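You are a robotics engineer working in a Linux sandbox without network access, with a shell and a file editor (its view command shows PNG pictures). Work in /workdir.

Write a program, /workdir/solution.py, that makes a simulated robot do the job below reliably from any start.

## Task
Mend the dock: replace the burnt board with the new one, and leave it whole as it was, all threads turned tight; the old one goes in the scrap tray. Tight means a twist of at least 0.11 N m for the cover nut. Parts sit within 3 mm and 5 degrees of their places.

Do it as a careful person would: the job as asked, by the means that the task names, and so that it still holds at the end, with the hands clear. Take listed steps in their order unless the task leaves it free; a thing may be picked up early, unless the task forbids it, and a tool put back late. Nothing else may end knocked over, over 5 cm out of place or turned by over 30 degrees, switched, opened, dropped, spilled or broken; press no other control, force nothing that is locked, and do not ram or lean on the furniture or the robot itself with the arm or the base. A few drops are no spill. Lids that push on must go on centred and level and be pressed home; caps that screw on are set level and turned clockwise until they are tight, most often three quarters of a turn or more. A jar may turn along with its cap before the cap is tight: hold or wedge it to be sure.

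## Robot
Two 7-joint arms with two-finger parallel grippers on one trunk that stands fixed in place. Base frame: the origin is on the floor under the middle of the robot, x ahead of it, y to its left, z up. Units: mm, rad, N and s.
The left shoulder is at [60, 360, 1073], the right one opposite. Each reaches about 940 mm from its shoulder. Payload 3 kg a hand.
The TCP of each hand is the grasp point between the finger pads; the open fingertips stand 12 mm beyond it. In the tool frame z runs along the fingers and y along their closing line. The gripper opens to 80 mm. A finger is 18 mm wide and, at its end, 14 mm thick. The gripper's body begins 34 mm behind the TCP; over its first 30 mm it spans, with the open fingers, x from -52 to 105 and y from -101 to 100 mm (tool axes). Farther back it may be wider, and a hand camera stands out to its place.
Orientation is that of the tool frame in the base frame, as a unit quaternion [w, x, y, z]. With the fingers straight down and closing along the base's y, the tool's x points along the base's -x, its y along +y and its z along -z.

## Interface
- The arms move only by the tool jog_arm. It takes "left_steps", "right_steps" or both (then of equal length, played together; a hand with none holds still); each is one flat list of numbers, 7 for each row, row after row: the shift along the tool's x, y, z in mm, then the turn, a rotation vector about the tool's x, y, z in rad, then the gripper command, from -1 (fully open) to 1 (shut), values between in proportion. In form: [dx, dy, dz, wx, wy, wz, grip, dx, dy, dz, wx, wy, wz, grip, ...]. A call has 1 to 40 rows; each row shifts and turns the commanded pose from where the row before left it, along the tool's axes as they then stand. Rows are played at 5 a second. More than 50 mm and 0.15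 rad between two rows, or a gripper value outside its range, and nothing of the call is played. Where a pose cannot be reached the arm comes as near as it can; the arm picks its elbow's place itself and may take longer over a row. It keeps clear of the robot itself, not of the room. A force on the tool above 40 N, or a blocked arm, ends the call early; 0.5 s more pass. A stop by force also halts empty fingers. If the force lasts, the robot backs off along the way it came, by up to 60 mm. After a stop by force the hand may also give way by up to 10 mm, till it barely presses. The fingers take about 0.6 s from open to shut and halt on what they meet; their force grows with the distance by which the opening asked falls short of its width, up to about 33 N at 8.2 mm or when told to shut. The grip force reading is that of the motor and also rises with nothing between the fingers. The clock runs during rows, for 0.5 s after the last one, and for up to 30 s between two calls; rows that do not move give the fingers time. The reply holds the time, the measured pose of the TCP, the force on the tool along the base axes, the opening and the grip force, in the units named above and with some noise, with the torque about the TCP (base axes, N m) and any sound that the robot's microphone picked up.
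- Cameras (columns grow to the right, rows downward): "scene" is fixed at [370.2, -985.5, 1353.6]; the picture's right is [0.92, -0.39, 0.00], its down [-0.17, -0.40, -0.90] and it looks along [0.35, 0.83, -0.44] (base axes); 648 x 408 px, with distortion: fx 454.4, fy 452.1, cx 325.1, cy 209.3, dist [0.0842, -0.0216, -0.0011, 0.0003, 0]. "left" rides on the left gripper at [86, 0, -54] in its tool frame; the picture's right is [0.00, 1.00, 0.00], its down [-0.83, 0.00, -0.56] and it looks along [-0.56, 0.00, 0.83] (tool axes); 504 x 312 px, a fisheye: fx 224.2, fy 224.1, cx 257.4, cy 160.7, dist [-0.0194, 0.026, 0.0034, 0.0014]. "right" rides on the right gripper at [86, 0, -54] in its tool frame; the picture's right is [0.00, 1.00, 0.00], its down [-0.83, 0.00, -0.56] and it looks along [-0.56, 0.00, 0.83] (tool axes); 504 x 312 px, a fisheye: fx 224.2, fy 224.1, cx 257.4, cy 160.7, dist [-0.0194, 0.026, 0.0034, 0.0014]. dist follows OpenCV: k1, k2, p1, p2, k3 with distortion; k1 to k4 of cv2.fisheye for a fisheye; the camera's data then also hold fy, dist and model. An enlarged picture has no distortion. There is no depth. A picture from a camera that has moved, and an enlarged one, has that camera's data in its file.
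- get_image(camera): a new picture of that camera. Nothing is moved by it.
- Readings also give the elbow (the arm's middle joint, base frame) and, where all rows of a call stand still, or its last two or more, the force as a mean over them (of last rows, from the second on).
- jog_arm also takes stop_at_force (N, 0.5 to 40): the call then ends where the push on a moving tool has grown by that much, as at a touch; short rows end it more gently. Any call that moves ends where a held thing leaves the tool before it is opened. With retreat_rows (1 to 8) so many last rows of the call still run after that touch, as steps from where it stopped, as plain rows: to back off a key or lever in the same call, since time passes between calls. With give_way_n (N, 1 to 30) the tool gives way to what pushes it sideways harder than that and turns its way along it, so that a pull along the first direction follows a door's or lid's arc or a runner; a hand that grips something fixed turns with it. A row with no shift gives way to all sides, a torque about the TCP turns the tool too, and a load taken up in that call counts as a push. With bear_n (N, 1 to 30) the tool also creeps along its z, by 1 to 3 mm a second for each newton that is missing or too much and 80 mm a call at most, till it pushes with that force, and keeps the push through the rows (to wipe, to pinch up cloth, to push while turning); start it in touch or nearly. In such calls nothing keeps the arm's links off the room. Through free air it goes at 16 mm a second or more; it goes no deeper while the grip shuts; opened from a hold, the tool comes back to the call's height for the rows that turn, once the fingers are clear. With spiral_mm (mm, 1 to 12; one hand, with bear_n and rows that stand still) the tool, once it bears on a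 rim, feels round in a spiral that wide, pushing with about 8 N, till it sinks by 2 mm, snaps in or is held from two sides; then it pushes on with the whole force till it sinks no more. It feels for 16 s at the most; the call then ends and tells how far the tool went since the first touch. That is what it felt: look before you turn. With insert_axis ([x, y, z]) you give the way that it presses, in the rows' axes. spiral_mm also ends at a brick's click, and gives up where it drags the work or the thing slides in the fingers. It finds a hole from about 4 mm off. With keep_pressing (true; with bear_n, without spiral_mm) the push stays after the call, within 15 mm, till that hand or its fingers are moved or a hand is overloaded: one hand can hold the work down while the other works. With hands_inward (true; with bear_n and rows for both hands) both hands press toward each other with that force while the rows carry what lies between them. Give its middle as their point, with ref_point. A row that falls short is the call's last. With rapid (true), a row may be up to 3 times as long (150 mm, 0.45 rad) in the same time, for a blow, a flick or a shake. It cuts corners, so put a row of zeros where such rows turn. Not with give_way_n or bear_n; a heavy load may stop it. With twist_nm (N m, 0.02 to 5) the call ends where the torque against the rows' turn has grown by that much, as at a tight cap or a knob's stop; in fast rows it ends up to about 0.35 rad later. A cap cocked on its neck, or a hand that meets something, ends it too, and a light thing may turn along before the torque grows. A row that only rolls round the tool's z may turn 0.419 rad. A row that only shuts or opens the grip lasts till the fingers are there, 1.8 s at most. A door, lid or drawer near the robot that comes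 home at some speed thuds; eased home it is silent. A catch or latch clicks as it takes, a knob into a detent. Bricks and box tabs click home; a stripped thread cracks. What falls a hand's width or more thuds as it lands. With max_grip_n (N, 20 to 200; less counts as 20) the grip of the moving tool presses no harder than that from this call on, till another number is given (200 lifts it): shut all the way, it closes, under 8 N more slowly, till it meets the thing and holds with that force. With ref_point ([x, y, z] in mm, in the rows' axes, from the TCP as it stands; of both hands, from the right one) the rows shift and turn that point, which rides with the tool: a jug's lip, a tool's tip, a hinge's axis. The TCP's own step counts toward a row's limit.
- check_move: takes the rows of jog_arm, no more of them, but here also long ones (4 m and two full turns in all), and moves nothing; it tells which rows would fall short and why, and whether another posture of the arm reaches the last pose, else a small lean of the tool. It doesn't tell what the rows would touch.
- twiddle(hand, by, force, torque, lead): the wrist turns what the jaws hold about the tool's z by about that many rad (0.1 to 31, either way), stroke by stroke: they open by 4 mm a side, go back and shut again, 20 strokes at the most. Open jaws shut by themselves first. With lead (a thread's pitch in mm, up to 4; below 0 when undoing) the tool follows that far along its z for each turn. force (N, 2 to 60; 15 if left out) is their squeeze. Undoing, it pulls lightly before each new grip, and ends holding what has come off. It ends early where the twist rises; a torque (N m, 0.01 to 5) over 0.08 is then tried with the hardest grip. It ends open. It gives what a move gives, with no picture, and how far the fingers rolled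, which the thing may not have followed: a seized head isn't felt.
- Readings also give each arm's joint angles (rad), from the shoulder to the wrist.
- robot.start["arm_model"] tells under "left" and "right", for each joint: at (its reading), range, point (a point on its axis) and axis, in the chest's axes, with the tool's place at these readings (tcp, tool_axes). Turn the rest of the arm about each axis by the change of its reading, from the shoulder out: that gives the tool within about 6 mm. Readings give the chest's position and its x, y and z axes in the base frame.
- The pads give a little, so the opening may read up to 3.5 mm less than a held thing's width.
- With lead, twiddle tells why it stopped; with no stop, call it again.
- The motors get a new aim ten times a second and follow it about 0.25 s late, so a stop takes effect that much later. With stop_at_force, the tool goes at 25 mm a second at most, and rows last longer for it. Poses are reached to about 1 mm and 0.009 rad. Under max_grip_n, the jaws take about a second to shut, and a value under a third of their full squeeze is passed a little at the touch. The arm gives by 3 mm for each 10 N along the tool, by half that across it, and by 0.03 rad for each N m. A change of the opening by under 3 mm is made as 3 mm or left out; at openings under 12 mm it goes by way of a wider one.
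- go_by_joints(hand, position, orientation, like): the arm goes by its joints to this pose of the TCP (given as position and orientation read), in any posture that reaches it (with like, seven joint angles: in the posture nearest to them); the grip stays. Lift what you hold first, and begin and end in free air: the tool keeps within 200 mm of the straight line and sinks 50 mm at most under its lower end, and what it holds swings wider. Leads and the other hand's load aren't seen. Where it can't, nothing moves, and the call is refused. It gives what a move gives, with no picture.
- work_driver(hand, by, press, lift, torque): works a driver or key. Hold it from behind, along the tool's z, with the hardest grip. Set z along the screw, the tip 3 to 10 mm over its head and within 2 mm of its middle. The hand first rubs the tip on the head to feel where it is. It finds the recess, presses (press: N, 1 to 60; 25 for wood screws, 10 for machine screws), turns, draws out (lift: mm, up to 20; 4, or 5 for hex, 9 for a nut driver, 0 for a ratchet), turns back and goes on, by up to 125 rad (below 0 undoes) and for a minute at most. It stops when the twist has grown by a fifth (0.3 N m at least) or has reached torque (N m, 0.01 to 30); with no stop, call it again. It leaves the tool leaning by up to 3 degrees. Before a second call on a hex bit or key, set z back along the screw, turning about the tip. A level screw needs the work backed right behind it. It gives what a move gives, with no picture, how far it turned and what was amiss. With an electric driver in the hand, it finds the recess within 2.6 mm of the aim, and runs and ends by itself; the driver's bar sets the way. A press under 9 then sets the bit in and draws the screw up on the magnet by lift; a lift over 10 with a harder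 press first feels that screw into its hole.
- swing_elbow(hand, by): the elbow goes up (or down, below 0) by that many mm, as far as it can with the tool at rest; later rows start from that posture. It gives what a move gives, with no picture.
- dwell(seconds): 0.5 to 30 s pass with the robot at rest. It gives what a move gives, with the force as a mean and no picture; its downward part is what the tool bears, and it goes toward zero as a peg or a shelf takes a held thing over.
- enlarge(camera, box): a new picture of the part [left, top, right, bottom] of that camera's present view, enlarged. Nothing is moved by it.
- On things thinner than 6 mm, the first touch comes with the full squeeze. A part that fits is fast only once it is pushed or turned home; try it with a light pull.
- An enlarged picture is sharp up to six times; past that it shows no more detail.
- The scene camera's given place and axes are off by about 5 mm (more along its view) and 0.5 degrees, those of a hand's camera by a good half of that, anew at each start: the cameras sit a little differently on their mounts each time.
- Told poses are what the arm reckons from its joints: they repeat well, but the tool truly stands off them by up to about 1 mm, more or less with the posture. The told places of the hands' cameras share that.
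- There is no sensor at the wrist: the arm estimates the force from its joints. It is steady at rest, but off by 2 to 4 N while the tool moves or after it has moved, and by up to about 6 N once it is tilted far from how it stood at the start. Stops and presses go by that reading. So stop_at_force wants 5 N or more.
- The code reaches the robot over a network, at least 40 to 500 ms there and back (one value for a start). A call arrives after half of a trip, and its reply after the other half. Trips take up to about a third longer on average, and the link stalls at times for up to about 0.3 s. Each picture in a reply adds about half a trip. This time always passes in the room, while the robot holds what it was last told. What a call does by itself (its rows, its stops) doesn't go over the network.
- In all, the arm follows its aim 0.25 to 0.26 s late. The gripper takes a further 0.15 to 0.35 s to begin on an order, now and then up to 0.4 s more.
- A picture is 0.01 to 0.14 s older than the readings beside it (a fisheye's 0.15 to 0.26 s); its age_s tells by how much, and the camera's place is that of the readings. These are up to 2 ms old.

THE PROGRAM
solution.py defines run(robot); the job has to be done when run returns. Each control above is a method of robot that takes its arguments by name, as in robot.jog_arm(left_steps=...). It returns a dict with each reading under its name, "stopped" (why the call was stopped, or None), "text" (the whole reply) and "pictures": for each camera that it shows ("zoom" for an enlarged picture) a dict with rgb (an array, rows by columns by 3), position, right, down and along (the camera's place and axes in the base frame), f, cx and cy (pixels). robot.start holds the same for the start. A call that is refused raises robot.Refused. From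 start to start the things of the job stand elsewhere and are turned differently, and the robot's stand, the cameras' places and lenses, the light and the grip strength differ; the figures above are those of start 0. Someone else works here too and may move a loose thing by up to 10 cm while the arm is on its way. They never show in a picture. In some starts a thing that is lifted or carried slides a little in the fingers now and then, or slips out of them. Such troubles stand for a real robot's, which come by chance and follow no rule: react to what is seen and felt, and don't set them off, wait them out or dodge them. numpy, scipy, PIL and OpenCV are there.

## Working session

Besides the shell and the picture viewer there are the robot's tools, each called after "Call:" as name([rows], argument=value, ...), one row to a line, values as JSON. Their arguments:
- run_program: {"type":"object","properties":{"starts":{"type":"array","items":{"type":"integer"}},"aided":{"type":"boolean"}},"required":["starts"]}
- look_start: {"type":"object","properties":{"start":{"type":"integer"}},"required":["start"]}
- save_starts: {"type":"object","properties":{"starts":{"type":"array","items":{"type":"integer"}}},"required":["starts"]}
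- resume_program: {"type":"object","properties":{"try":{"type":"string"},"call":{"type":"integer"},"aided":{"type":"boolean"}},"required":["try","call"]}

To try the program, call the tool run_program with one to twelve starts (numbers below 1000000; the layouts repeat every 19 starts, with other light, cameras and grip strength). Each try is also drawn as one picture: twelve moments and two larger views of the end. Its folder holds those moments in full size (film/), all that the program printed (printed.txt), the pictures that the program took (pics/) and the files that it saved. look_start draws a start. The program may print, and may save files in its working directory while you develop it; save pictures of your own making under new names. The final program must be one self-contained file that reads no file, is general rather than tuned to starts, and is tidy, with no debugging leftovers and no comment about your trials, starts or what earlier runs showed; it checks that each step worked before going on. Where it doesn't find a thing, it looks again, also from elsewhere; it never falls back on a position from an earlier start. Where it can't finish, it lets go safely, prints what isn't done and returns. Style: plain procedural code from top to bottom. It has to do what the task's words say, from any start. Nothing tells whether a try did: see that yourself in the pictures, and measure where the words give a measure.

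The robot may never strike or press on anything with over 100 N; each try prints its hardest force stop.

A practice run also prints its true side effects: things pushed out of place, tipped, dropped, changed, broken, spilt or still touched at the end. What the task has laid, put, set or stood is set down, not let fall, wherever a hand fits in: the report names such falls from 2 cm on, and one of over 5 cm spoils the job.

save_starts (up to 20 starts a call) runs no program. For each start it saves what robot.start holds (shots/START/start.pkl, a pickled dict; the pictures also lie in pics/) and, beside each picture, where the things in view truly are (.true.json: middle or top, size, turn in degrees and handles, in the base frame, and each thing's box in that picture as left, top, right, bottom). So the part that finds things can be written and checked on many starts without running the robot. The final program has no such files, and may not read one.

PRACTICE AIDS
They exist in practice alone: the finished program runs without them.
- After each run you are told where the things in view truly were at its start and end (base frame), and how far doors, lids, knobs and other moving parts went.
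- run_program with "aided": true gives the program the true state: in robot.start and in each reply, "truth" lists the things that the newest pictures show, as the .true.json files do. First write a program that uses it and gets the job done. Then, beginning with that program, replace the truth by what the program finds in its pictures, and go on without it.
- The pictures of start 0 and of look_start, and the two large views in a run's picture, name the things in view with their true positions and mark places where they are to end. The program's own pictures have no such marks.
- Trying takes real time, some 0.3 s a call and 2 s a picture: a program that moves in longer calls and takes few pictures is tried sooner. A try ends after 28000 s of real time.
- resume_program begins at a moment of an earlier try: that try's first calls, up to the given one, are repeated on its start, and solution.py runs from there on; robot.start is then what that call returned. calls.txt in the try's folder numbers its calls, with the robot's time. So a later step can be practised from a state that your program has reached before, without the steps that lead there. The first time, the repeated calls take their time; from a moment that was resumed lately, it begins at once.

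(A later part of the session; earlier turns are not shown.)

Call:
run_program(starts=[17,21,26,20,33,23], aided=true)

```text
start 17: the program ran to its end; ended at 1261 s after 389 calls; force stops 0; side effects: none; picture: runs/026_start17/film.png
truly, at the start (base frame, mm): dock housing middle [670.0, 168.0, 881.0], turned -95.0 degrees; new board middle [723.0, 297.0, 871.0], turned 40.0 degrees; dock cover middle [670.0, 168.0, 904.0], turned -95.0 degrees; cover nut middle [674.0, 224.0, 902.0], turned -95.0 degrees; cover nut middle [665.0, 112.0, 902.0], turned -95.0 degrees; scrap tray top [673.0, 1.0, 862.0], turned -93.0 degrees; scrap tray middle [673.0, 1.0, 870.0], turned -93.0 degrees; foam pad middle [690.0, 329.0, 862.0], turned -93.0 degrees; repair mat middle [682.0, 169.0, 854.0], turned -93.0 degrees; dock leaflet middle [686.0, -315.0, 983.0], turned -95.0 degrees
truly, at the end (base frame, mm): dock housing middle [669.0, 169.0, 881.0], turned -94.0 degrees; dock cover middle [669.0, 170.0, 904.0], turned -94.0 degrees; cover nut middle [673.0, 225.0, 902.0], turned -155.0 degrees; cover nut middle [647.0, 67.0, 866.0], turned 21.0 degrees; burnt board middle [677.0, -4.0, 870.0], turned -88.0 degrees; scrap tray top [674.0, 1.0, 862.0], turned -93.0 degrees; dock leaflet middle [686.0, -315.0, 983.0], turned -95.0 degrees; foam pad middle [689.0, 329.0, 862.0], turned -94.0 degrees
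truly, parts that move: escape key switch slides from 0 (shut) to 0 (open) mm: -0 at the start, -0 to -0 on the way, -0 at the end; tilde key switch slides from 0 (shut) to 0 (open) mm: -0 at the start, -0 to -0 on the way, -0 at the end; rewind key switch slides from 0 (shut) to 0 (open) mm: -0 at the start, -0 to -0 on the way, -0 at the end; tab key switch slides from 0 (shut) to 0 (open) mm: -0 at the start, -0 to -0 on the way, -0 at the end; menu key switch slides from 0 (shut) to 0 (open) mm: -0 at the start, -0 to -0 on the way, -0 at the end; quote key switch slides from 0 (shut) to 0 (open) mm: -0 at the start, -0 to -0 on the way, -0 at the end; up key switch slides from 0 (shut) to 0 (open) mm: -0 at the start, -0 to -0 on the way, -0 at the end; quieter key switch slides from 0 (shut) to 0 (open) mm: -0 at the start, -0 to -0 on the way, -0 at the end
DROP ('right nut', ('unscrew', 'right nut')) row 3 at 643.0 85.3 916.9 y70.6 t0.3 c81
Setback: the right nut slipped out of the fingers.
DROP ('new board', ('fit', 'new board')) row 1 at 713.8 279.2 909.5 y23.4 t7.0 c192
Setback: the new board slipped out of the fingers.
DROP ('cover', ('fit', 'cover')) row 3 at 667.3 433.1 895.9 y-94.0 t0.3 c279
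Setback: the cover slipped out of the fingers.
DROP ('left nut', ('screw_on', 'left nut')) row 6 at 664.3 250.3 925.3 y-0.1 t0.4 c330
Setback: the left nut slipped out of the fingers.
Setback: the right nut lies otherwise than planned for.
Stopped: no hand can take the right nut where it lies. Not done: tighten the right nut; check the scrap tray.
real 1581

start 21: the program ran to its end; ended at 1673 s after 529 calls; force stops 0; side effects: none; picture: runs/026_start21/film.png
truly, at the start (base frame, mm): dock housing middle [640.0, -55.0, 881.0], turned -97.0 degrees; new board middle [698.0, 86.0, 866.0], turned -105.0 degrees; dock cover middle [640.0, -55.0, 904.0], turned -97.0 degrees; cover nut middle [647.0, 1.0, 902.0], turned -97.0 degrees; cover nut middle [634.0, -110.0, 902.0], turned -97.0 degrees; scrap tray top [626.0, -210.0, 862.0], turned -95.0 degrees; foam pad middle [654.0, 117.0, 862.0], turned -95.0 degrees; printed spacer block middle [820.0, 200.0, 857.0], turned -85.0 degrees; repair mat middle [640.0, -43.0, 854.0], turned -95.0 degrees; scrap tray middle [626.0, -210.0, 870.0], turned -95.0 degrees; needle file middle [781.0, -41.0, 855.0], turned -90.0 degrees; cover glass middle [820.0, 360.0, 851.0], turned -94.0 degrees; dock leaflet middle [634.0, -588.0, 983.0], turned -94.0 degrees; keyboard circuit board middle [846.0, -27.0, 857.0], turned -88.0 degrees; steel parts dish middle [950.0, 200.0, 871.0], turned -90.0 degrees
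truly, at the end (base frame, mm): dock housing middle [638.0, -54.0, 881.0], turned -96.0 degrees; dock cover middle [638.0, -53.0, 904.0], turned -97.0 degrees; cover nut middle [645.0, 2.0, 902.0], turned -139.0 degrees; cover nut middle [632.0, -109.0, 902.0], turned 179.0 degrees; burnt board middle [613.0, -201.0, 870.0], turned -95.0 degrees; scrap tray top [626.0, -210.0, 862.0], turned -95.0 degrees; dock leaflet middle [634.0, -588.0, 983.0], turned -94.0 degrees
truly, parts that move: quote key switch slides from 0 (shut) to 0 (open) mm: -0 at the start, -0 to -0 on the way, -0 at the end; function key switch slides from 0 (shut) to 0 (open) mm: -0 at the start, -0 to -0 on the way, -0 at the end; tilde key switch slides from 0 (shut) to 0 (open) mm: -0 at the start, -0 to -0 on the way, -0 at the end; tab key switch slides from 0 (shut) to 0 (open) mm: -0 at the start, -0 to -0 on the way, -0 at the end; shift key switch slides from 0 (shut) to 0 (open) mm: -0 at the start, -0 to -0 on the way, -0 at the end; escape key switch slides from 0 (shut) to 0 (open) mm: -0 at the start, -0 to -0 on the way, -0 at the end; one key switch slides from 0 (shut) to 0 (open) mm: -0 at the start, -0 to -0 on the way, -0 at the end; z key switch slides from 0 (shut) to 0 (open) mm: -0 at the start, -0 to -0 on the way, -0 at the end
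DROP ('burnt board', ('scrap', 'burnt board')) row 3 at 634.3 -85.1 933.2 y-96.6 t0.3 c157
Setback: the burnt board slipped out of the fingers.
DROP ('shield', ('fit', 'shield')) row 22 at 662.1 10.1 941.1 y-96.6 t0.2 c241
Setback: the shield slipped out of the fingers.
Setback: the shield slipped out of the fingers.
DROP ('right nut', ('screw_on', 'right nut')) row 7 at 607.3 -20.7 934.8 y-45.2 t0.1 c437
Setback: the right nut slipped out of the fingers.
The dock is mended.
real 1937

start 26: the program ran to its end; ended at 1530 s after 446 calls; force stops 0; side effects: none; picture: runs/026_start26/film.png
truly, at the start (base frame, mm): dock housing middle [727.0, -22.0, 881.0], turned -89.0 degrees; new board middle [645.0, 121.0, 866.0], turned 22.0 degrees; dock cover middle [727.0, -22.0, 904.0], turned -89.0 degrees; cover nut middle [726.0, 34.0, 902.0], turned -89.0 degrees; cover nut middle [728.0, -78.0, 902.0], turned -89.0 degrees; scrap tray top [744.0, -171.0, 862.0], turned -86.0 degrees; scrap tray middle [744.0, -171.0, 870.0], turned -86.0 degrees; foam pad middle [722.0, 156.0, 862.0], turned -86.0 degrees; dock leaflet middle [732.0, -499.0, 983.0], turned -94.0 degrees; repair mat middle [733.0, -4.0, 854.0], turned -86.0 degrees
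truly, at the end (base frame, mm): dock housing middle [726.0, -22.0, 881.0], turned -89.0 degrees; dock cover middle [726.0, -22.0, 904.0], turned -90.0 degrees; cover nut middle [725.0, 34.0, 902.0], turned -141.0 degrees; cover nut middle [726.0, -78.0, 902.0], turned 112.0 degrees; burnt board middle [753.0, -174.0, 870.0], turned 97.0 degrees; scrap tray top [744.0, -171.0, 862.0], turned -86.0 degrees; dock leaflet middle [732.0, -499.0, 983.0], turned -94.0 degrees
truly, parts that move: function key switch slides from 0 (shut) to 0 (open) mm: -0 at the start, -0 to -0 on the way, -0 at the end; quote key switch slides from 0 (shut) to 0 (open) mm: -0 at the start, -0 to -0 on the way, -0 at the end; shift key switch slides from 0 (shut) to 0 (open) mm: -0 at the start, -0 to -0 on the way, -0 at the end; tilde key switch slides from 0 (shut) to 0 (open) mm: -0 at the start, -0 to -0 on the way, -0 at the end; tab key switch slides from 0 (shut) to 0 (open) mm: -0 at the start, -0 to -0 on the way, -0 at the end; escape key switch slides from 0 (shut) to 0 (open) mm: -0 at the start, -0 to -0 on the way, -0 at the end; rewind key switch slides from 0 (shut) to 0 (open) mm: -0 at the start, -0 to -0 on the way, -0 at the end
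DROP ('right nut', ('unscrew', 'right nut')) row 23 at 646.8 -60.9 915.0 y57.6 t0.6 c90
Setback: the right nut slipped out of the fingers.
DROP ('burnt board', ('scrap', 'burnt board')) row 2 at 729.1 -31.9 931.9 y76.4 t0.2 c175
Setback: the burnt board slipped out of the fingers.
DROP ('new board', ('fit', 'new board')) row 13 at 709.1 9.2 931.0 y112.4 t0.2 c218
Setback: the new board slipped out of the fingers.
The dock is mended.
real 1785

start 20: the program ran to its end; ended at 1228 s after 362 calls; force stops 0; side effects: none; picture: runs/026_start20/film.png
truly, at the start (base frame, mm): dock housing middle [653.0, 141.0, 881.0], turned -95.0 degrees; new board middle [640.0, 359.0, 866.0], turned -21.0 degrees; dock cover middle [653.0, 141.0, 904.0], turned -95.0 degrees; cover nut middle [658.0, 196.0, 902.0], turned -95.0 degrees; cover nut middle [648.0, 85.0, 902.0], turned -95.0 degrees; scrap tray top [611.0, -26.0, 862.0], turned -152.0 degrees; scrap tray middle [611.0, -26.0, 870.0], turned -152.0 degrees; foam pad middle [633.0, 287.0, 862.0], turned -90.0 degrees; dock leaflet middle [629.0, -429.0, 983.0], turned -89.0 degrees; repair mat middle [634.0, 127.0, 854.0], turned -90.0 degrees; front panel middle [880.0, 17.0, 856.0], turned -86.0 degrees; needle file middle [781.0, 109.0, 855.0], turned -90.0 degrees
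truly, at the end (base frame, mm): dock housing middle [653.0, 142.0, 881.0], turned -95.0 degrees; new board middle [653.0, 143.0, 876.0], turned -95.0 degrees; shield can middle [593.0, 239.0, 887.0], turned -108.0 degrees; dock cover middle [719.0, 466.0, 861.0], turned -95.0 degrees; cover nut middle [569.0, 264.0, 863.0], turned -88.0 degrees; cover nut middle [557.0, 142.0, 863.0], turned 84.0 degrees; burnt board middle [606.0, -28.0, 870.0], turned -105.0 degrees; scrap tray top [612.0, -26.0, 862.0], turned -152.0 degrees; dock leaflet middle [629.0, -429.0, 983.0], turned -89.0 degrees; foam pad middle [633.0, 287.0, 862.0], turned -90.0 degrees
truly, parts that move: tilde key switch slides from 0 (shut) to 0 (open) mm: -0 at the start, -0 to -0 on the way, -0 at the end; escape key switch slides from 0 (shut) to 0 (open) mm: -0 at the start, -0 to -0 on the way, -0 at the end; quote key switch slides from 0 (shut) to 0 (open) mm: -0 at the start, -0 to -0 on the way, -0 at the end; function key switch slides from 0 (shut) to 0 (open) mm: -0 at the start, -0 to -0 on the way, -0 at the end; tab key switch slides from 0 (shut) to 0 (open) mm: -0 at the start, -0 to -0 on the way, -0 at the end; rewind key switch slides from 0 (shut) to 0 (open) mm: -0 at the start, -0 to -0 on the way, -0 at the end; menu key switch slides from 0 (shut) to 0 (open) mm: -0 at the start, -0 to -0 on the way, -0 at the end; one key switch slides from 0 (shut) to 0 (open) mm: -0 at the start, -0 to -0 on the way, -0 at the end
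DROP ('left nut', ('unscrew', 'left nut')) row 3 at 626.4 180.4 934.9 y79.1 t0.8 c48
Setback: the left nut slipped out of the fingers.
DROP ('shield', ('fit', 'shield')) row 17 at 621.7 230.5 940.4 y-95.3 t0.3 c243
Setback: the shield slipped out of the fingers.
Stopped: the shield was not found. Not done: put back the shield; put back the cover; tighten the left nut; tighten the right nut; check the scrap tray.
real 1501

start 33: the program ran to its end; ended at 1779 s after 533 calls; force stops 0; side effects: none; picture: runs/026_start33/film.png
truly, at the start (base frame, mm): dock housing middle [699.0, 82.0, 881.0], turned -88.0 degrees; new board middle [747.0, 255.0, 871.0], turned -35.0 degrees; dock cover middle [699.0, 82.0, 904.0], turned -88.0 degrees; cover nut middle [698.0, 138.0, 902.0], turned -88.0 degrees; cover nut middle [701.0, 26.0, 902.0], turned -88.0 degrees; scrap tray top [716.0, -69.0, 862.0], turned -164.0 degrees; scrap tray middle [716.0, -69.0, 870.0], turned -164.0 degrees; foam pad middle [709.0, 244.0, 862.0], turned -90.0 degrees; dock leaflet middle [689.0, -397.0, 983.0], turned -89.0 degrees; repair mat middle [708.0, 84.0, 854.0], turned -90.0 degrees
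truly, at the end (base frame, mm): dock housing middle [698.0, 82.0, 881.0], turned -89.0 degrees; dock cover middle [698.0, 82.0, 904.0], turned -89.0 degrees; cover nut middle [697.0, 138.0, 902.0], turned -97.0 degrees; cover nut middle [699.0, 26.0, 902.0], turned 158.0 degrees; burnt board middle [700.0, -73.0, 870.0], turned -74.0 degrees; scrap tray top [716.0, -69.0, 862.0], turned -164.0 degrees; dock leaflet middle [689.0, -397.0, 983.0], turned -89.0 degrees
truly, parts that move: function key switch slides from 0 (shut) to 0 (open) mm: -0 at the start, -0 to -0 on the way, -0 at the end; quote key switch slides from 0 (shut) to 0 (open) mm: -0 at the start, -0 to -0 on the way, -0 at the end; shift key switch slides from 0 (shut) to 0 (open) mm: -0 at the start, -0 to -0 on the way, -0 at the end; tilde key switch slides from 0 (shut) to 0 (open) mm: -0 at the start, -0 to -0 on the way, -0 at the end; tab key switch slides from 0 (shut) to 0 (open) mm: -0 at the start, -0 to -0 on the way, -0 at the end; escape key switch slides from 0 (shut) to 0 (open) mm: -0 at the start, -0 to -0 on the way, -0 at the end; a key switch slides from 0 (shut) to 0 (open) mm: -0 at the start, -0 to -0 on the way, -0 at the end; control key switch slides from 0 (shut) to 0 (open) mm: -0 at the start, -0 to -0 on the way, -0 at the end
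DROP ('left nut', ('unscrew', 'left nut')) row 9 at 663.9 200.2 887.8 y29.5 t0.2 c52
Setback: the left nut slipped out of the fingers.
DROP ('right nut', ('unscrew', 'right nut')) row 3 at 655.1 38.3 920.4 y48.2 t0.5 c84
Setback: the right nut slipped out of the fingers.
DROP ('cover', ('set_aside', 'cover')) row 7 at 682.4 186.0 935.7 y-88.2 t0.2 c139
Setback: the cover slipped out of the fingers.
DROP ('shield', ('set_aside', 'shield')) row 13 at 726.0 205.9 915.7 y-88.5 t0.2 c190
Setback: the shield slipped out of the fingers.
DROP ('shield', ('fit', 'shield')) row 2 at 719.3 170.5 942.0 y-88.3 t5.2 c302
Setback: the shield slipped out of the fingers.
DROP ('left nut', ('screw_on', 'left nut')) row 5 at 667.1 283.3 888.9 y-168.1 t0.5 c387
Setback: the left nut slipped out of the fingers.
DROP ('right nut', ('screw_on', 'right nut')) row 22 at 706.8 23.9 926.7 y-22.3 t0.2 c454
Setback: the right nut slipped out of the fingers.
The dock is mended.
real 2074

start 23: the program ran to its end; ended at 334 s after 82 calls; force stops 0; side effects: none; picture: runs/026_start23/film.png
truly, at the start (base frame, mm): dock housing middle [794.0, 198.0, 881.0], turned -90.0 degrees; new board middle [867.0, 351.0, 866.0], turned -77.0 degrees; dock cover middle [794.0, 198.0, 904.0], turned -90.0 degrees; cover nut middle [793.0, 254.0, 902.0], turned -90.0 degrees; cover nut middle [794.0, 142.0, 902.0], turned -90.0 degrees; scrap tray top [768.0, 50.0, 862.0], turned -175.0 degrees; dock leaflet middle [771.0, -380.0, 983.0], turned -91.0 degrees; foam pad middle [791.0, 332.0, 862.0], turned -94.0 degrees; scrap tray middle [768.0, 50.0, 870.0], turned -175.0 degrees; repair mat middle [781.0, 173.0, 854.0], turned -94.0 degrees
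truly, at the end (base frame, mm): dock housing middle [794.0, 199.0, 881.0], turned -90.0 degrees; new board middle [867.0, 351.0, 866.0], turned -77.0 degrees; dock cover middle [794.0, 199.0, 904.0], turned -90.0 degrees; cover nut middle [757.0, 224.0, 905.0], turned -21.0 degrees; cover nut middle [794.0, 143.0, 902.0], turned -90.0 degrees; scrap tray top [768.0, 50.0, 862.0], turned -175.0 degrees; dock leaflet middle [771.0, -380.0, 983.0], turned -91.0 degrees
truly, parts that move: escape key switch slides from 0 (shut) to 0 (open) mm: -0 at the start, -0 to -0 on the way, -0 at the end; tilde key switch slides from 0 (shut) to 0 (open) mm: -0 at the start, -0 to -0 on the way, -0 at the end; tab key switch slides from 0 (shut) to 0 (open) mm: -0 at the start, -0 to -0 on the way, -0 at the end; rewind key switch slides from 0 (shut) to 0 (open) mm: -0 at the start, -0 to -0 on the way, -0 at the end; quote key switch slides from 0 (shut) to 0 (open) mm: -0 at the start, -0 to -0 on the way, -0 at the end; menu key switch slides from 0 (shut) to 0 (open) mm: -0 at the start, -0 to -0 on the way, -0 at the end; up key switch slides from 0 (shut) to 0 (open) mm: -0 at the start, -0 to -0 on the way, -0 at the end; quieter key switch slides from 0 (shut) to 0 (open) mm: -0 at the start, -0 to -0 on the way, -0 at the end
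DROP ('left nut', ('unscrew', 'left nut')) row 6 at 742.7 221.4 935.3 y42.9 t0.5 c48
Setback: the left nut slipped out of the fingers.
Setback: the fingers met something on their way down to the left nut.
Stopped: no hand can take the left nut where it lies. Not done: unscrew the left nut; unscrew the right nut; lift off the cover; lift off the shield; scrap the burnt board; fit the new board; put back the shield; put back the cover; tighten the left nut; tighten the right nut; check the scrap tray.
real 498
```

```bash
cd /workdir && cat dev/lg.sh dev/sv.py && tail -40 runs/026_start23/log.txt | cut -c1-200
```

```text
#!/bin/bash
# lg.sh RUN [from_time] [to_time]
awk -v a=${2:-0} -v b=${3:-99999} '{t=$1+0; if (t>0) last=t; if (last>=a && last<=b) print}' runs/$1/log.txt | sed -e 's/stopped in row [0-9]* ([a-z]* hand): the force on the tool changed by as much as was asked; the commanded pose now lies on the row.s line, as far along as the tool got \[\]/touch/' -e 's/stopped in row [0-9]* ([a-z]* hand): //' -e 's/; the commanded pose is now the measured one \[\]//' | cut -c1-170
# sv.py OUT run:n,n,... [run:n..]  -> sheet of views with their best fit
exec(open('/workdir/dev/vt.py').read())
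ims=[];raw='raw' in sys.argv;size=480
for a in sys.argv[2:]:
    if ':' not in a: continue
    run,ns=a.split(':');meta=runviews(run)
    for n in map(int,ns.split(',')):
        m=meta[n];v=mv(m)
        it=[]
        if m['fits'] and not raw:
            b=max(m['fits'],key=lambda f:f['score']);it=[(model_of(b['name']),b['pose'])]
            if m['load'] and m['load']!=b['name'] and not('nut' in m['load'] and 'nut' in b['name']): v=masked(m)
        if raw: v['seen'][:]=1
        im=overlay(v,it,crop=False);s=min(640/im.shape[1],size/im.shape[0]);im=cv2.resize(im,None,fx=s,fy=s,interpolation=cv2.INTER_AREA)
        o=np.zeros((size,640,3),np.uint8);o[:im.shape[0],:im.shape[1]]=im[:size,:640];cv2.putText(o,run[-7:]+' v%d'%n,(5,size-8),0,0.6,(0,255,255),1);ims.append(o)
sheet(ims,sys.argv[1],min(3,len(ims)) if len(ims)!=4 else 2)
  52.8  identify v11 new board [778.63 241.06 871.1 ] [856.1 871.1 895.1] -> (0.61, new board#1, [773.0 243.4 877.9 y87.4 t8.4])
  52.8  identify v12 new board [868.63 349.06 856.1 ] [856.1 871.1 895.1] -> (0.87, new board, [869.2 350.7 860.4 y-76.9 t0.4])
  52.8 > unscrew left nut c30 q3=0.01
  63.0  choose_spot left nut 1 ways -> ({left turn0.0 op30 odd0.0 tilt0}, [704.6 197.1 859.1 y-0.0 t0.0])
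  68.0    fit v15 cover 794.9 197.3 894.0 y-89.9 t0.5 s0.92
  74.7    fit v16+17 left nut 794.6 253.6 898.5 y-89.9 t0.1 s0.88
  78.4  align 1 [ 0.28 -0.13 -0.05]
  81.9  lower left [794.6 253.6 912.0 y0.2 t0.0] -> 0.65
 156.7  twiddle -31 None -17.453 793.8 253.8 914.7 y100.7 t0.5 28.2
 230.0  twiddle -31 None -15.708 794.4 254.4 916.5 y100.5 t0.6 28.2
 260.1  twiddle -31 it has come off its thread and is still held -6.283 794.7 253.7 920.9 y100.4 t0.4 17.2
 260.1  > set_down left [704.6 197.1 859.1 y-0.0 t0.0] c47 q3=-0.28
DROP ('left nut', ('unscrew', 'left nut')) row 6 at 742.7 221.4 935.3 y42.9 t0.5 c48
 264.2   TRUTH [{'centre': [757.0, 224.0, 905.0], 'yaw': -21.0, 'tilt': 45}, {'centre': [794.0, 143.0, 902.0], 'yaw': -90.0, 'tilt': 0}]
Setback: the left nut slipped out of the fingers.
 267.4 > search left left nut [742.8  221.35 859.03] c51 q3=-0.12
 271.7  identify v19 left nut [760.8  221.35 895.03] [856.03 871.03 895.03] -> (0.95, left nut#3, [763.2 222.0 893.8 y128.0 t0.1])
 271.7  identify v20 left nut [794.8  221.35 856.03] [856.03 871.03 895.03] -> (0.93, left nut#3, [762.9 222.0 894.0 y127.9 t0.0])
 271.7  identify v21 left nut [624.8   81.35 895.03] [856.03 871.03 895.03] -> (0.58, left nut#2, [629.7 69.2 877.9 y171.5 t0.9])
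 271.7  identify v22 left nut [736.8  205.35 871.03] [856.03 871.03 895.03] -> (0.94, left nut#3, [763.8 221.9 893.1 y128.2 t0.3])
 271.7  identify v23 left nut [750.8  175.35 856.03] [856.03 871.03 895.03] -> (0.42, left nut#3, [753.4 205.9 852.4 y179.6 t3.9])
 287.6  identify v24+25 left nut [763.23 221.95 893.75] [851.03 859.03 867.03 875.03 886.03 898.03] -> (0.85, left nut#3, [758.6 222.2 897.4 y129.5 t1.1])
 287.6 > unscrew left nut c63 q3=0.34
 287.6  > set_aside left nut c63 q3=0.34
 293.4     fit v26 cover 795.3 198.0 894.1 y-90.2 t0.6 s0.91
 293.4   > move_to_spot left nut 1 ways c65 q3=0.24
 302.5    choose_spot left nut 1 ways None  (0, 0) -> ({left turn180 op30 odd1.0 tilt0}, [705.2 197.7 859.1 y-180.0 t0.0])
 312.5      fit v29+30 left nut#3 758.9 222.2 897.7 y127.9 t0.5 s0.74
 312.5    identify v29+30 left nut [758.58 222.21 897.45] .. None -> (0.71, left nut#3, [758.8 222.2 897.7 y128.8 t0.7])
 312.5    > close_on left nut {left turn180 op30 odd1.0 tilt0} [705.2 197.7 859.1 y-180.0 t0.0] False c73 q3=0.08
 321.9       stop: touch  758.2 223.5 927.8 y-52.0 t0.1 30.4 F [-0.7, 0.2, 1.5]
 323.2        stop: touch  758.2 223.4 927.7 y-52.1 t0.8 30.1 F [-1.4, 0.5, 0.0]
 323.2     lower left [757.6 223.8 911.7 y-52.1 t0.0] -> 15.98
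Setback: the fingers met something on their way down to the left nut.
 324.6 > unscrew left nut c79 q3=0.08
 324.6  > set_aside left nut c79 q3=0.08
 327.3     fit v31 cover 795.1 197.9 894.0 y-90.2 t0.6 s0.89
 327.3   > make_room left nut c81 q3=0.19
Stopped: no hand can take the left nut where it lies. Not done: unscrew the left nut; unscrew the right nut; lift off the cover; lift off the shield; scrap the burnt board; fit the new board; put back
 327.3 > park left c81 q3=0.19
```

```bash
cd /workdir && grep -n "DROP\|Setback" runs/026_start17/log.txt; grep -A14 "DROP ('right nut'" runs/026_start17/log.txt | cut -c1-200; echo ...; tail -28 runs/026_start17/log.txt | cut -c1-200
```

```text
50:DROP ('right nut', ('unscrew', 'right nut')) row 3 at 643.0 85.3 916.9 y70.6 t0.3 c81
52:Setback: the right nut slipped out of the fingers.
112:DROP ('new board', ('fit', 'new board')) row 1 at 713.8 279.2 909.5 y23.4 t7.0 c192
114:Setback: the new board slipped out of the fingers.
172:DROP ('cover', ('fit', 'cover')) row 3 at 667.3 433.1 895.9 y-94.0 t0.3 c279
174:Setback: the cover slipped out of the fingers.
203:DROP ('left nut', ('screw_on', 'left nut')) row 6 at 664.3 250.3 925.3 y-0.1 t0.4 c330
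205:Setback: the left nut slipped out of the fingers.
237:Setback: the right nut lies otherwise than planned for.
DROP ('right nut', ('unscrew', 'right nut')) row 3 at 643.0 85.3 916.9 y70.6 t0.3 c81
 502.2   TRUTH [{'centre': [627.0, 312.0, 863.0], 'yaw': -112.0, 'tilt': 0}, {'centre': [649.0, 67.0, 867.0], 'yaw': 23.0, 'tilt': 91}]
Setback: the right nut slipped out of the fingers.
 505.4 > search left right nut [643.08  85.29 858.89] c84 q3=-0.30
 510.9  identify v27 right nut [649.08  65.29 855.89] [855.89 870.89 894.89] -> (0.65, left nut#2, [652.8 68.5 853.8 y-68.5 t0.1])
 510.9  identify v28 right nut [529.08 -50.71 870.89] [855.89 870.89 894.89] -> (0.47, left nut#2, [531.6 -52.6 869.6 y174.1 t1.4])
 510.9  identify v29 right nut [621.08 203.29 855.89] [855.89 870.89 894.89] -> (0.34, left nut#3, [622.9 210.3 858.0 y166.0 t14.0])
 528.3  identify v30+31 right nut [652.84  68.47 853.82] [850.89 858.89 866.89 874.89 885.89 897.89] -> (0.55, left nut#2, [647.4 71.3 859.0 y97.5 t13.7])
 528.3 > unscrew right nut c94 q3=0.47
 528.3  > set_aside right nut c94 q3=0.47
 528.3  set_aside -> True
 528.3 unscrew -> True
 528.3 > set_aside cover c94 q3=0.47
 536.9    fit v32 cover 668.6 168.9 893.8 y-94.0 t0.5 s0.95
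 536.9  > move_to_spot cover 3 ways c96 q3=0.16
...
1035.6      fit v107 left nut 651.7 272.5 859.2 y-0.0 t0.0 s0.93
1035.6   close_range_bias left left nut -> [-0.1 -0.0 0.4 y-0.0 t0.0]
1042.4    fit v108 left nut 672.5 215.8 913.1 y-0.4 t0.1 s0.93
1042.4  hold 0.2 0.0 13.5 y-90.0 t0.0 change [-0.15 -0.02 -0.04  0.01 -0.02  0.  ]
1042.4    fit v109 stud 672.6 225.9 897.5 y-94.2 t0.0 s0.90
1042.4  > push_home left left nut [672.7 224.5 902.6 y-0.2 t0.0] c362 q3=-0.38
1044.7   align 1 [ 0.31  0.17 -0.09]
1046.9   lower left [672.8 224.5 916.1 y-90.2 t0.0] -> 0.01
1108.2  twiddle 31 None 17.628 673.3 225.0 913.9 y158.8 t0.7 26.3
1167.7  twiddle 31 None 16.232 672.6 224.9 913.1 y128.6 t1.1 26.3
1202.3  twiddle 31 the twist at the wrist rose to the torque asked for 4.346 673.0 224.7 912.7 y-88.7 t0.6 26.3
1207.7    fit v110 cover 668.6 170.2 894.1 y-93.7 t0.5 s0.95
1214.6    fit v111+112 left nut 672.5 225.4 898.1 y-94.3 t0.0 s0.94
1214.6 screw_on -> True
1214.6 > screw_on right nut c375 q3=0.08
1214.6  > turn_over right nut c375 q3=0.08
1214.6   > move_to_spot right nut 1 ways ..  (100.00, 20.00) c375 q3=0.08
1225.4    choose_spot right nut 1 ways ..  (100.00, 20.00) -> ({left turn90 op24 odd5.75 tilt17}, [668.3 505.5 859.9 y90.0 t0.0])
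1235.9      fit v115+116 left nut#2 646.5 68.8 858.5 y105.6 t11.0 s0.55
1235.9    identify v115+116 right nut [647.41  71.32 858.99] .. None -> (0.71, left nut#2, [646.5 68.7 858.6 y-70.8 t0.2])
1247.2      fit v117+118 left nut#2 646.1 68.9 858.2 y-71.5 t1.4 s0.71
1247.2    identify v117+118 right nut [646.45  68.69 858.63] .. None -> (0.75, left nut#2, [647.1 69.2 858.5 y-71.0 t6.3])
Setback: the right nut lies otherwise than planned for.
1247.2 > screw_on right nut c388 q3=0.47
1247.2  > turn_over right nut c388 q3=0.47
1247.2   > make_room right nut c388 q3=0.47
Stopped: no hand can take the right nut where it lies. Not done: tighten the right nut; check the scrap tray.
1247.2 > park left c388 q3=0.47
```

```bash
cd /workdir && grep -A60 "DROP ('shield'" runs/026_start20/log.txt | cut -c1-200
```

```text
DROP ('shield', ('fit', 'shield')) row 17 at 621.7 230.5 940.4 y-95.3 t0.3 c243
 902.1   TRUTH [{'centre': [593.0, 239.0, 887.0], 'yaw': -108.0, 'tilt': 65}]
Setback: the shield slipped out of the fingers.
 905.6 > search left shield [621.64 230.28 858.87] c246 q3=-0.46
 911.5  identify v68 shield [653.57 142.51 858.87] [855.87 870.87 894.87] -> (0.55, shield#2, [662.8 176.0 864.1 y173.2 t36.3])
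 911.5  identify v69 shield [699.64 320.28 894.87] [855.87 870.87 894.87] -> (0.81, shield#3, [674.4 307.0 890.6 y-174.9 t6.3])
 911.5  identify v70 shield [731.64 318.28 855.87] [855.87 870.87 894.87] -> (0.76, shield#2, [735.4 328.3 872.8 y3.8 t1.3])
 911.5  identify v71 shield [673.64 304.28 894.87] [855.87 870.87 894.87] -> (0.82, shield#3, [671.1 305.6 896.5 y5.6 t2.1])
 911.5  identify v72 shield [595.64 228.28 855.87] [855.87 870.87 894.87] -> (0.35, shield, [584.4 246.2 878.8 y76.8 t9.3])
 933.3  identify v73+74 shield [671.11 305.59 896.54] [850.87 858.87 866.87 874.87 885.87 897.87] -> (0.00, shield, None)
 941.1  identify v75+76 shield [674.41 307.03 890.55] [850.87 858.87 866.87 874.87 885.87 897.87] -> (0.00, shield, None)
 949.6  identify v77+78 shield [735.45 328.27 872.76] [850.87 858.87 866.87 874.87 885.87 897.87] -> (0.37, shield#3, [768.1 342.1 857.8 y-177.4 t4.8])
 955.8  identify v80 shield [653.57 142.51 858.87] [855.87 870.87 894.87] -> (0.56, shield#2, [616.6 144.2 838.6 y174.9 t2.8])
 955.8  identify v81 shield [517.64 112.28 870.87] [855.87 870.87 894.87] -> (0.56, shield#2, [519.3 131.9 870.7 y1.1 t3.1])
 955.8  identify v82 shield [755.64 362.28 870.87] [855.87 870.87 894.87] -> (0.92, shield#3, [764.2 358.4 860.8 y3.5 t2.5])
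 955.8  identify v83 shield [603.64 236.28 855.87] [855.87 870.87 894.87] -> (0.70, shield#2, [582.7 243.8 866.8 y161.6 t25.6])
 955.8  identify v84 shield [607.64 268.28 855.87] [855.87 870.87 894.87] -> (0.68, shield#2, [582.9 242.1 864.8 y161.5 t24.9])
 979.8  identify v85+86 shield [764.22 358.37 860.8 ] [850.87 858.87 866.87 874.87 885.87 897.87] -> (0.58, shield#1, [806.5 349.5 846.0 y1.7 t15.1])
 993.9  identify v87+88 shield [582.67 243.83 866.76] [850.87 858.87 866.87 874.87 885.87 897.87] -> (0.29, shield, [594.2 240.3 875.3 y73.2 t5.3])
1006.6  identify v89+90 shield [582.91 242.14 864.83] [850.87 858.87 866.87 874.87 885.87 897.87] -> (0.28, shield, [594.4 239.4 875.0 y72.1 t5.2])
1014.5  identify v92 shield [653.57 142.51 858.87] [855.87 870.87 894.87] -> (0.57, shield#3, [630.0 188.7 905.6 y173.1 t4.9])
1014.5  identify v93 shield [735.64 312.28 870.87] [855.87 870.87 894.87] -> (0.75, shield#3, [752.6 310.7 866.6 y0.7 t10.2])
1014.5  identify v94 shield [755.64 328.28 870.87] [855.87 870.87 894.87] -> (0.80, shield#3, [750.2 308.5 868.3 y179.5 t10.2])
1014.5  identify v95 shield [593.64 238.28 870.87] [855.87 870.87 894.87] -> (0.65, shield#2, [583.0 242.0 864.0 y161.6 t24.8])
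1014.5  identify v96 shield [709.64 304.28 894.87] [855.87 870.87 894.87] -> (0.78, shield#3, [750.8 308.5 868.4 y-0.9 t10.8])
1038.0  identify v97+98 shield [750.23 308.51 868.28] [850.87 858.87 866.87 874.87 885.87 897.87] -> (0.37, shield#3, [763.7 337.7 856.4 y5.1 t5.3])
1047.0  identify v99+100 shield [750.85 308.5  868.43] [850.87 858.87 866.87 874.87 885.87 897.87] -> (0.38, shield#3, [771.0 326.5 857.7 y176.9 t9.2])
1056.8  identify v101+102 shield [752.65 310.74 866.64] [850.87 858.87 866.87 874.87 885.87 897.87] -> (0.45, shield#1, [801.9 348.9 857.6 y5.0 t33.3])
1065.0  identify v104 shield [653.57 142.51 858.87] [855.87 870.87 894.87] -> (0.51, shield#1, [649.2 113.4 894.9 y172.2 t12.1])
1065.0  identify v105 shield [483.57 208.51 894.87] [855.87 870.87 894.87] -> (0.41, shield#2, [485.5 174.9 859.6 y0.1 t2.8])
1065.0  identify v106 shield [485.57 168.51 855.87] [855.87 870.87 894.87] -> (0.54, shield#1, [473.6 209.0 900.7 y180.0 t1.4])
1065.0  identify v107 shield [583.57 234.51 894.87] [855.87 870.87 894.87] -> (0.62, shield#2, [586.0 244.2 861.1 y161.9 t23.3])
1065.0  identify v108 shield [485.57 138.51 855.87] [855.87 870.87 894.87] -> (0.59, shield#1, [473.4 178.5 895.4 y180.0 t2.3])
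1088.2  identify v109+110 shield [585.97 244.17 861.07] [850.87 858.87 866.87 874.87 885.87 897.87] -> (0.28, shield, [594.7 239.8 874.9 y72.9 t5.5])
1102.2  identify v111+112 shield [473.38 178.53 895.44] [850.87 858.87 866.87 874.87 885.87 897.87] -> (0.00, shield, None)
1110.3  identify v113+114 shield [473.55 209.04 900.73] [850.87 858.87 866.87 874.87 885.87 897.87] -> (0.00, shield, None)
1116.6  identify v116 shield [653.57 142.51 858.87] [855.87 870.87 894.87] -> (0.55, shield#2, [617.3 148.2 881.6 y92.1 t31.6])
1116.6  identify v117 shield [737.57 360.51 855.87] [855.87 870.87 894.87] -> (0.84, shield#3, [735.5 360.5 859.7 y4.8 t0.3])
1116.6  identify v118 shield [595.57 256.51 870.87] [855.87 870.87 894.87] -> (0.26, shield, [586.9 246.5 874.8 y162.5 t2.2])
1116.6  identify v119 shield [685.57 362.51 894.87] [855.87 870.87 894.87] -> (0.83, shield#3, [734.2 361.2 860.6 y-174.7 t0.4])
1116.6  identify v120 shield [485.57 406.51 855.87] [855.87 870.87 894.87] -> (0.41, shield#2, [485.5 371.3 872.6 y0.0 t0.2])
1139.9  identify v121+122 shield [735.52 360.52 859.71] [850.87 858.87 866.87 874.87 885.87 897.87] -> (0.37, shield#3, [764.6 357.4 849.9 y9.3 t5.4])
1148.5  identify v123+124 shield [734.19 361.19 860.64] [850.87 858.87 866.87 874.87 885.87 897.87] -> (0.37, shield#3, [763.9 357.6 850.5 y9.3 t5.5])
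1159.5  identify v125+126 shield [617.29 148.2  881.57] [850.87 858.87 866.87 874.87 885.87 897.87] -> (0.34, shield#3, [592.7 116.4 889.9 y85.2 t2.0])
1164.1  identify v128 shield [653.57 142.51 858.87] [855.87 870.87 894.87] -> (0.57, shield#2, [642.9 176.6 893.8 y175.0 t2.9])
1164.1  identify v129 shield [867.57  62.51 894.87] [855.87 870.87 894.87] -> (0.66, shield#2, [872.2 69.4 877.9 y7.8 t3.3])
1164.1  identify v130 shield [543.57 186.51 894.87] [855.87 870.87 894.87] -> (0.61, shield#1, [514.3 189.5 895.2 y98.9 t17.3])
1164.1  identify v131 shield [567.57 210.51 894.87] [855.87 870.87 894.87] -> (0.69, shield#1, [597.5 245.5 855.0 y157.4 t21.3])
1164.1  identify v132 shield [683.57 196.51 870.87] [855.87 870.87 894.87] -> (0.64, shield#3, [681.7 206.0 875.8 y84.9 t9.4])
1189.5  identify v133+134 shield [597.52 245.48 855.01] [850.87 858.87 866.87 874.87 885.87 897.87] -> (0.53, shield#2, [583.2 242.2 864.2 y161.3 t24.2])
1204.7  identify v135+136 shield [872.16  69.39 877.87] [850.87 858.87 866.87 874.87 885.87 897.87] -> (0.53, shield#1, [894.1 47.3 874.4 y3.0 t6.9])
1218.2  identify v137+138 shield [681.68 205.96 875.85] [850.87 858.87 866.87 874.87 885.87 897.87] -> (0.21, shield, [676.2 184.7 849.5 y-5.0 t3.2])
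Stopped: the shield was not found. Not done: put back the shield; put back the cover; tighten the left nut; tighten the right nut; check the scrap tray.
1218.2 > park left c361 q3=-0.18
```

```bash
cd /workdir && mkdir -p /tmp/m && export OMP_NUM_THREADS=1 && python3 dev/sv.py /tmp/m/a.png 026_start23:29,30 026_start17:117,118 026_start20:87,133
```

```text
(no output)
```

View /tmp/m/a.png

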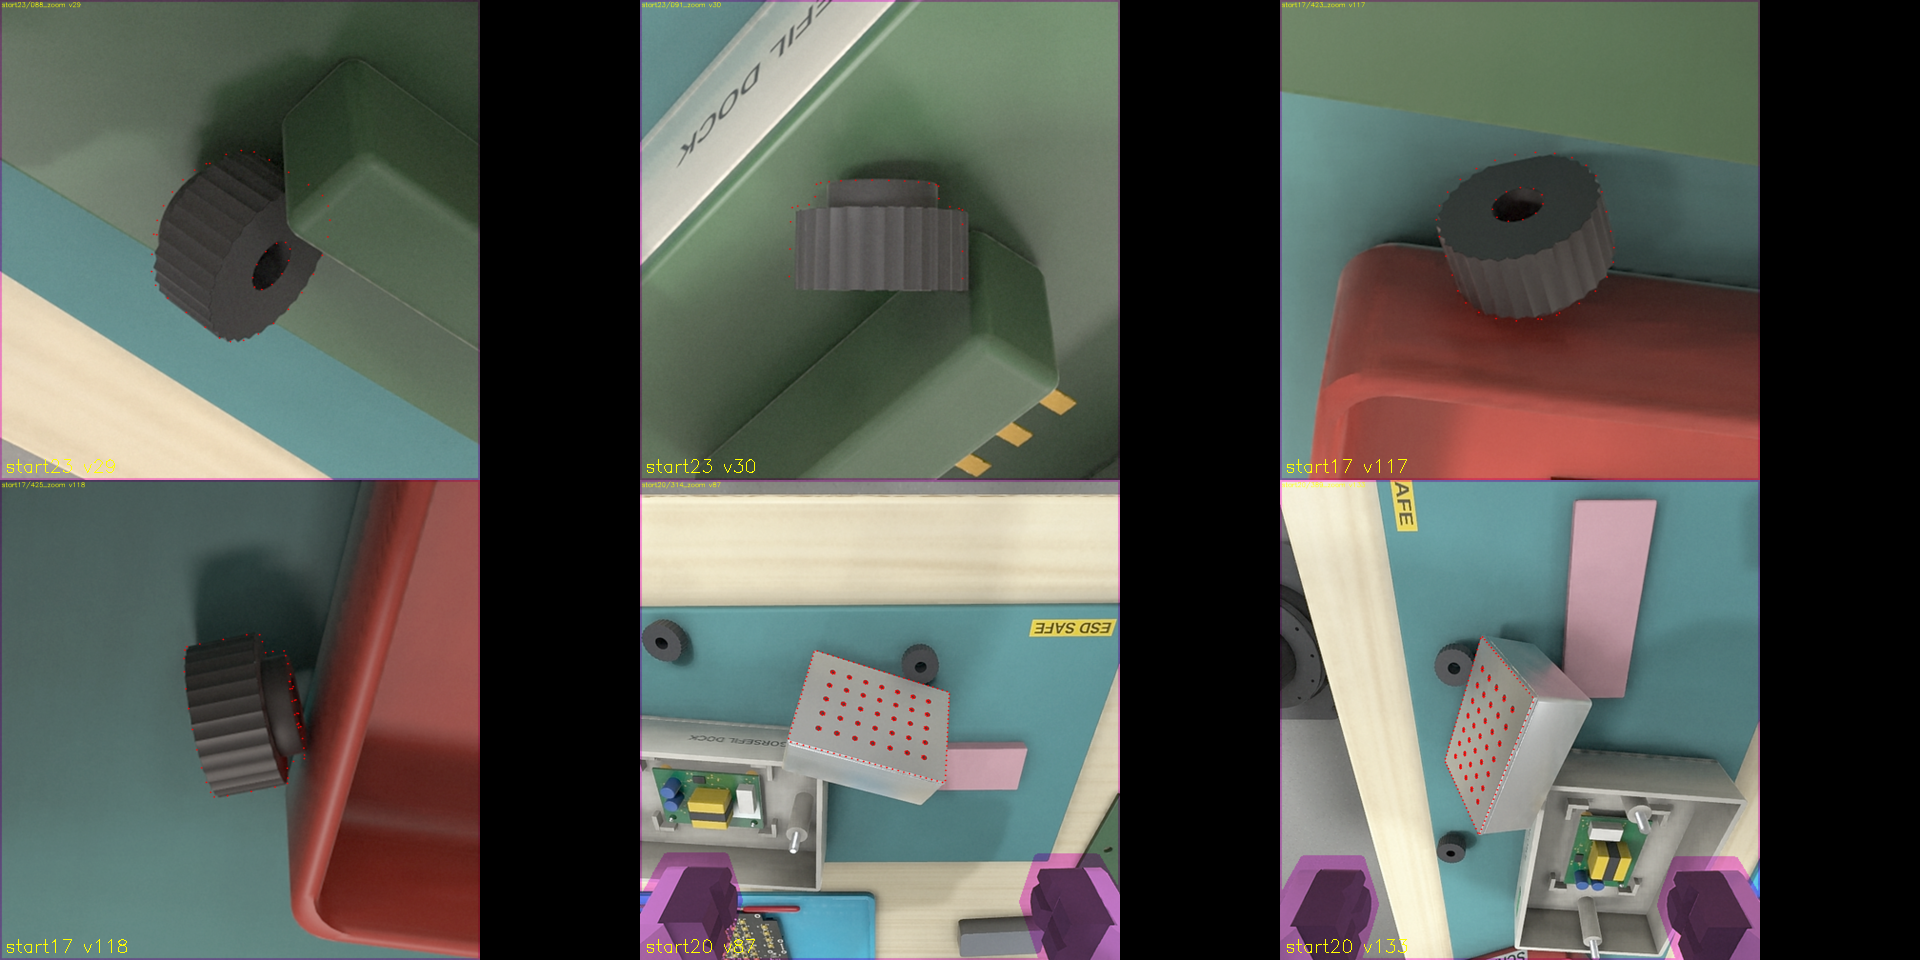

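```bash
cd /workdir && cat dev/pl.py dev/rid.py dev/vt.py | cut -c1-260; ls runs | tr '\n' ' ' | cut -c1-1500
```

```text
# planning sandbox: load(run, n) sets places/hands
import sys
exec(open('/workdir/dev/vt.py').read())
for f in ('d_robot','e_look','f_job'): exec(open(f'/workdir/src/{f}.py').read())
def setup(run,n=-1):
    meta=runviews(run);m=meta[n]
    places.clear();places.update(m['places']);shapes.update({k:SHAPES[k][i] for k,i in m['shapes'].items()})
    for h in SIDES: hands[h]=dict(shoulder=np.array([60,360*SIDES[h],1073.]),aim=m['pose'],load=None)
    state.update({'working':m['hand'],'right end':min(places['tray'][1,3]-84,places['housing'][1,3]-170)})
    seats.update({"cover": pose_at([0, 0, RIM_HEIGHT]), "shield": pose_at([0, 0, 4.8]),"burnt board": pose_at([0, 0, 10]),"new board": pose_at([0, 0, 10]), "left nut": pose_at([-STUD_X, 0, COVER_TOP]),"right nut": pose_at([STUD_X, 0, COVER_TOP])})
    ns=[k['n'] for k in meta[:m['n']+1] if 'zoom' not in k['file']][-2:]
    V=[mv(meta[k]) for k in ns];globals()['overview']=lambda *a,**k:(V.append(V.pop(0)),V[0])[1]
    globals()['use']=lambda h:h
    map_ground('left');return meta
# rid.py PATTERN run... : replay identify calls
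import re,sys
exec(open('/workdir/dev/pl.py').read())
for run in sys.argv[2:]:
    meta=runviews(run)
    for l in open(f'/workdir/runs/{run}/log.txt'):
        g=re.search(r'identify v([\d+]+) ([a-z ]+) \[([^\]]*)\] \[([^\]]*)\] -> (.*)',l)
        if not g or not re.search(sys.argv[1],l): continue
        ns=list(map(int,g[1].split('+')));m=meta[ns[-1]]
        places.clear();places.update(m['places']);shapes.update({k:SHAPES[k][i] for k,i in m['shapes'].items()})
        t=time.time();s,sh,p=identify([mv(meta[n]) for n in ns],g[2],np.array(g[3].split(),float),np.array(g[4].split(),float))
        print(run[-7:],g[1],g[5].replace('left nut',''),'=>','%.2f #%d'%(s,[sh is x for x in SHAPES[g[2]]].index(True)),show(p) if p is not None else None,'%.0fs'%(time.time()-t),flush=True)
import sys,json,time,glob,os,pickle
for f in ('a_head','b_models','c_vision'): exec(open(f'/workdir/src/{f}.py').read())
np.set_printoptions(precision=2,suppress=True,linewidth=200)
a_=np.radians(34.26)
NOM=np.eye(4);NOM[:3]=np.c_[[0,1,0],[-np.cos(a_),0,-np.sin(a_)],[-np.sin(a_),0,np.cos(a_)],[86,0,-54]]
def load(f,opening=80,mount=None,cast=(0,0)):
    p=json.load(open(f[:-4]+'.json'));p['rgb']=cv2.imread(f)[...,::-1]
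    told=np.eye(4);told[:3]=np.c_[p['right'],p['down'],p['along'],p['position']]
    v=make_view(p,told@inverse(NOM)@np.diag([-1.,1,-1,1]),opening,np.eye(4) if mount is None else mount,cast);v['rgb']=p['rgb'];v['name']=f
    return v
def P1(n): return glob.glob(f'/workdir/runs/0*_start1/pics/{n:03d}_[zl]*.png')[0]
def show(pose): 
    return '%.2f %.2f %.2f yaw %.2f tilt %.2f'%(*pose[:3,3],yaw_of(pose),tilt_of(pose))
def overlay(v,items,Z=2,crop=True,size=500):
    im=v['rgb'][...,::-1].astype(np.float32);im=255*(im/255)**0.7
    im[v['seen']<1]*=[1,0.6,1]
    im=cv2.resize(im.astype(np.uint8),None,fx=Z,fy=Z,interpolation=cv2.INTER_CUBIC);al=[]
    for model,pose in items:
        pts=edge_samples(model,eye_in(v,pose))[0];px=(to_pixels(v,carry_points(pose,pts))+0.5)*Z-0.5;al.append(px)
        for q in px: cv2.circle(im,(int(q[0]*16),int(q[1]*16)),20,(0,0,255),-1,cv2.LINE_AA,4)
    if crop and al:
        al=np.concatenate(al);lo=np.maximum(al.min(0)-25,0);hi=np.minimum(al.max(0)+25,im.shape[1::-1]);c=(lo+hi)/2;r=max((hi-lo).max()/2,20)
        M=np.array([[size/2/r,0,size/2-c[0]*size/2/r],[0,size/2/r,size/2-c[1]*size/2/r]]);im=cv2.warpAffine(im,M,(size,size),flags=cv2.INTER_AREA)
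    cv2.putText(im,v['name'].split('/')[-3][-7:]+'/'+v['name'].split('/')[-1][:-4],(3,14),0,0.45,(0,255,255),1)
    return im
def sheet(ims,out,cols=4):
    while len(ims)%cols: ims=ims+[ims[0]*0]
    cv2.imwrite(out,np.vstack([np.hstack(ims[i:i+cols]) for i in range(0,len(ims),cols)]))
def ortho(v,pose,z,span,res=10,gam=0.7):
    sx,sy=span
    X,Y=np.meshgrid(np.arange(-sx*res,sx*res+1)/res,np.arange(sy*res,-sy*res-1,-1)/res)
    px=to_pixels(v,carry_points(pose,np.stack([X,Y,X*0+z],-1)))
    im=cv2.remap(v['rgb'][...,::-1].copy(),px.astype(np.float32),None,cv2.INTER_CUBIC)
    im=(255*(im/255.)**gam).astype(np.uint8)
    for x in range(-(sx//5)*5,sx+1,5):
        for y in range(-(sy//5)*5,sy+1,5):
            cv2.circle(im,(int((x+sx)*res),int((sy-y)*res)),2 if x%10==0 and y%10==0 else 1,(0,0,255) if x and y else (255,255,0),-1)
    return im
def resid(vs,model,poses):
    out={}
    for v,pose in zip(vs,poses):
        m=match_edges(v,model,pose,1.2);e=-edge_errors([m],pose)
        for p,ee,t in zip(m['points'],e,m['trust']):
            if t<0.5: continue
            for k,s in enumerate(model):
                d=s['planes'][:-2,:3]@p-s['planes'][:-2,3]
                if s['weight'] and abs(d.max())<0.01 and s['low']-.001<=p[2]<=s['high']+.001:
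                    n=s['normals'][d.argmax()];side=['+x','+y','-x','-y'][int(np.round(np.arctan2(n[1],n[0])/np.pi*2))%4]
                    lv='T' if abs(p[2]-s['high'])<.001 else 'B' if abs(p[2]-s['low'])<.001 else 'V'
                    out.setdefault((k if len(model)<30 or k<2 else 2,s['colour']),{}).setdefault(side+lv if lv!='V' else 'V',[]).append(ee)
    for k in sorted(out): print('  ',k,' '.join('%s %.2f(%d)'%(a,np.median(b),len(b)) for a,b in sorted(out[k].items())))

def runviews(run):
    d=f'/workdir/runs/{run}';meta=pickle.load(open(d+'/meta.pkl','rb'))
    fs=sorted(f for f in glob.glob(d+'/pics/*.png'))
    js={f:json.load(open(f[:-4]+'.json')) for f in fs}
    fs=[f for f in fs if not f.split('/')[-1].startswith('000_')]
    k=0
    for m in meta:
        while k<len(fs) and not (np.allclose(js[fs[k]]['position'],m['told'][:3,3],atol=0.06) and np.allclose(js[fs[k]]['along'],m['told'][:3,2],atol=2e-3)): k+=1
        m['file']=fs[k] if k<len(fs) else None;k+=1
    return meta
def mv(m):
    f=m['file'];p=json.load(open(f[:-4]+'.json'));p['rgb']=cv2.imread(f)[...,::-1]
    v=make_view(p,m['pose'],m['width'],m['mount'],m['cast']);v['rgb']=p['rgb'];v['name']=f[:-4]+' v%d.png'%m['n']
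    return v
def masked(m):
    v=mv(m)
    if m['load']:
        for solid in SHAPES[m['load']][m.get('lshape',0)]['solid']: v=hide(v,carry_points(m['pose']@m['hold'],solid['corners']*1.04))
    return v
def model_of(name):
    if name=='stud': return STUD
    n,_,k=name.partition('#');return SHAPES[n][int(k or 0)]['model']
002_start5 003_start1 004_start1 005_start1 006_start1 007_start1 008_start1 009_start1 010_start1 011_start10 011_start15 011_start3 011_start8 012_start1 013_start1 013_start5 014_start1 014_start10 014_start15 014_start3 015_start1 016_start1 017_start1 017_start10 017_start15 017_start3 018_start0 018_start11 018_start15 018_start2 018_start6 018_start7 019_start10 019_start11 019_start12 019_start13 019_start14 019_start15 019_start16 019_start4 019_start5 019_start7 019_start8 019_start9 020_start17 020_start18 020_start20 020_start22 020_start23 020_start25 020_start27 020_start28 020_start31 020_start33 020_start35 020_start5 021_start0 022_start28 023_start17 023_start18 023_start21 023_start22 023_start23 023_start25 023_start26 023_start27 023_start28 023_start31 023_start35 023_start5 024_start23 025_start23 026_start17 026_start20 026_start21 026_start23 026_start26 026_start33 
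```

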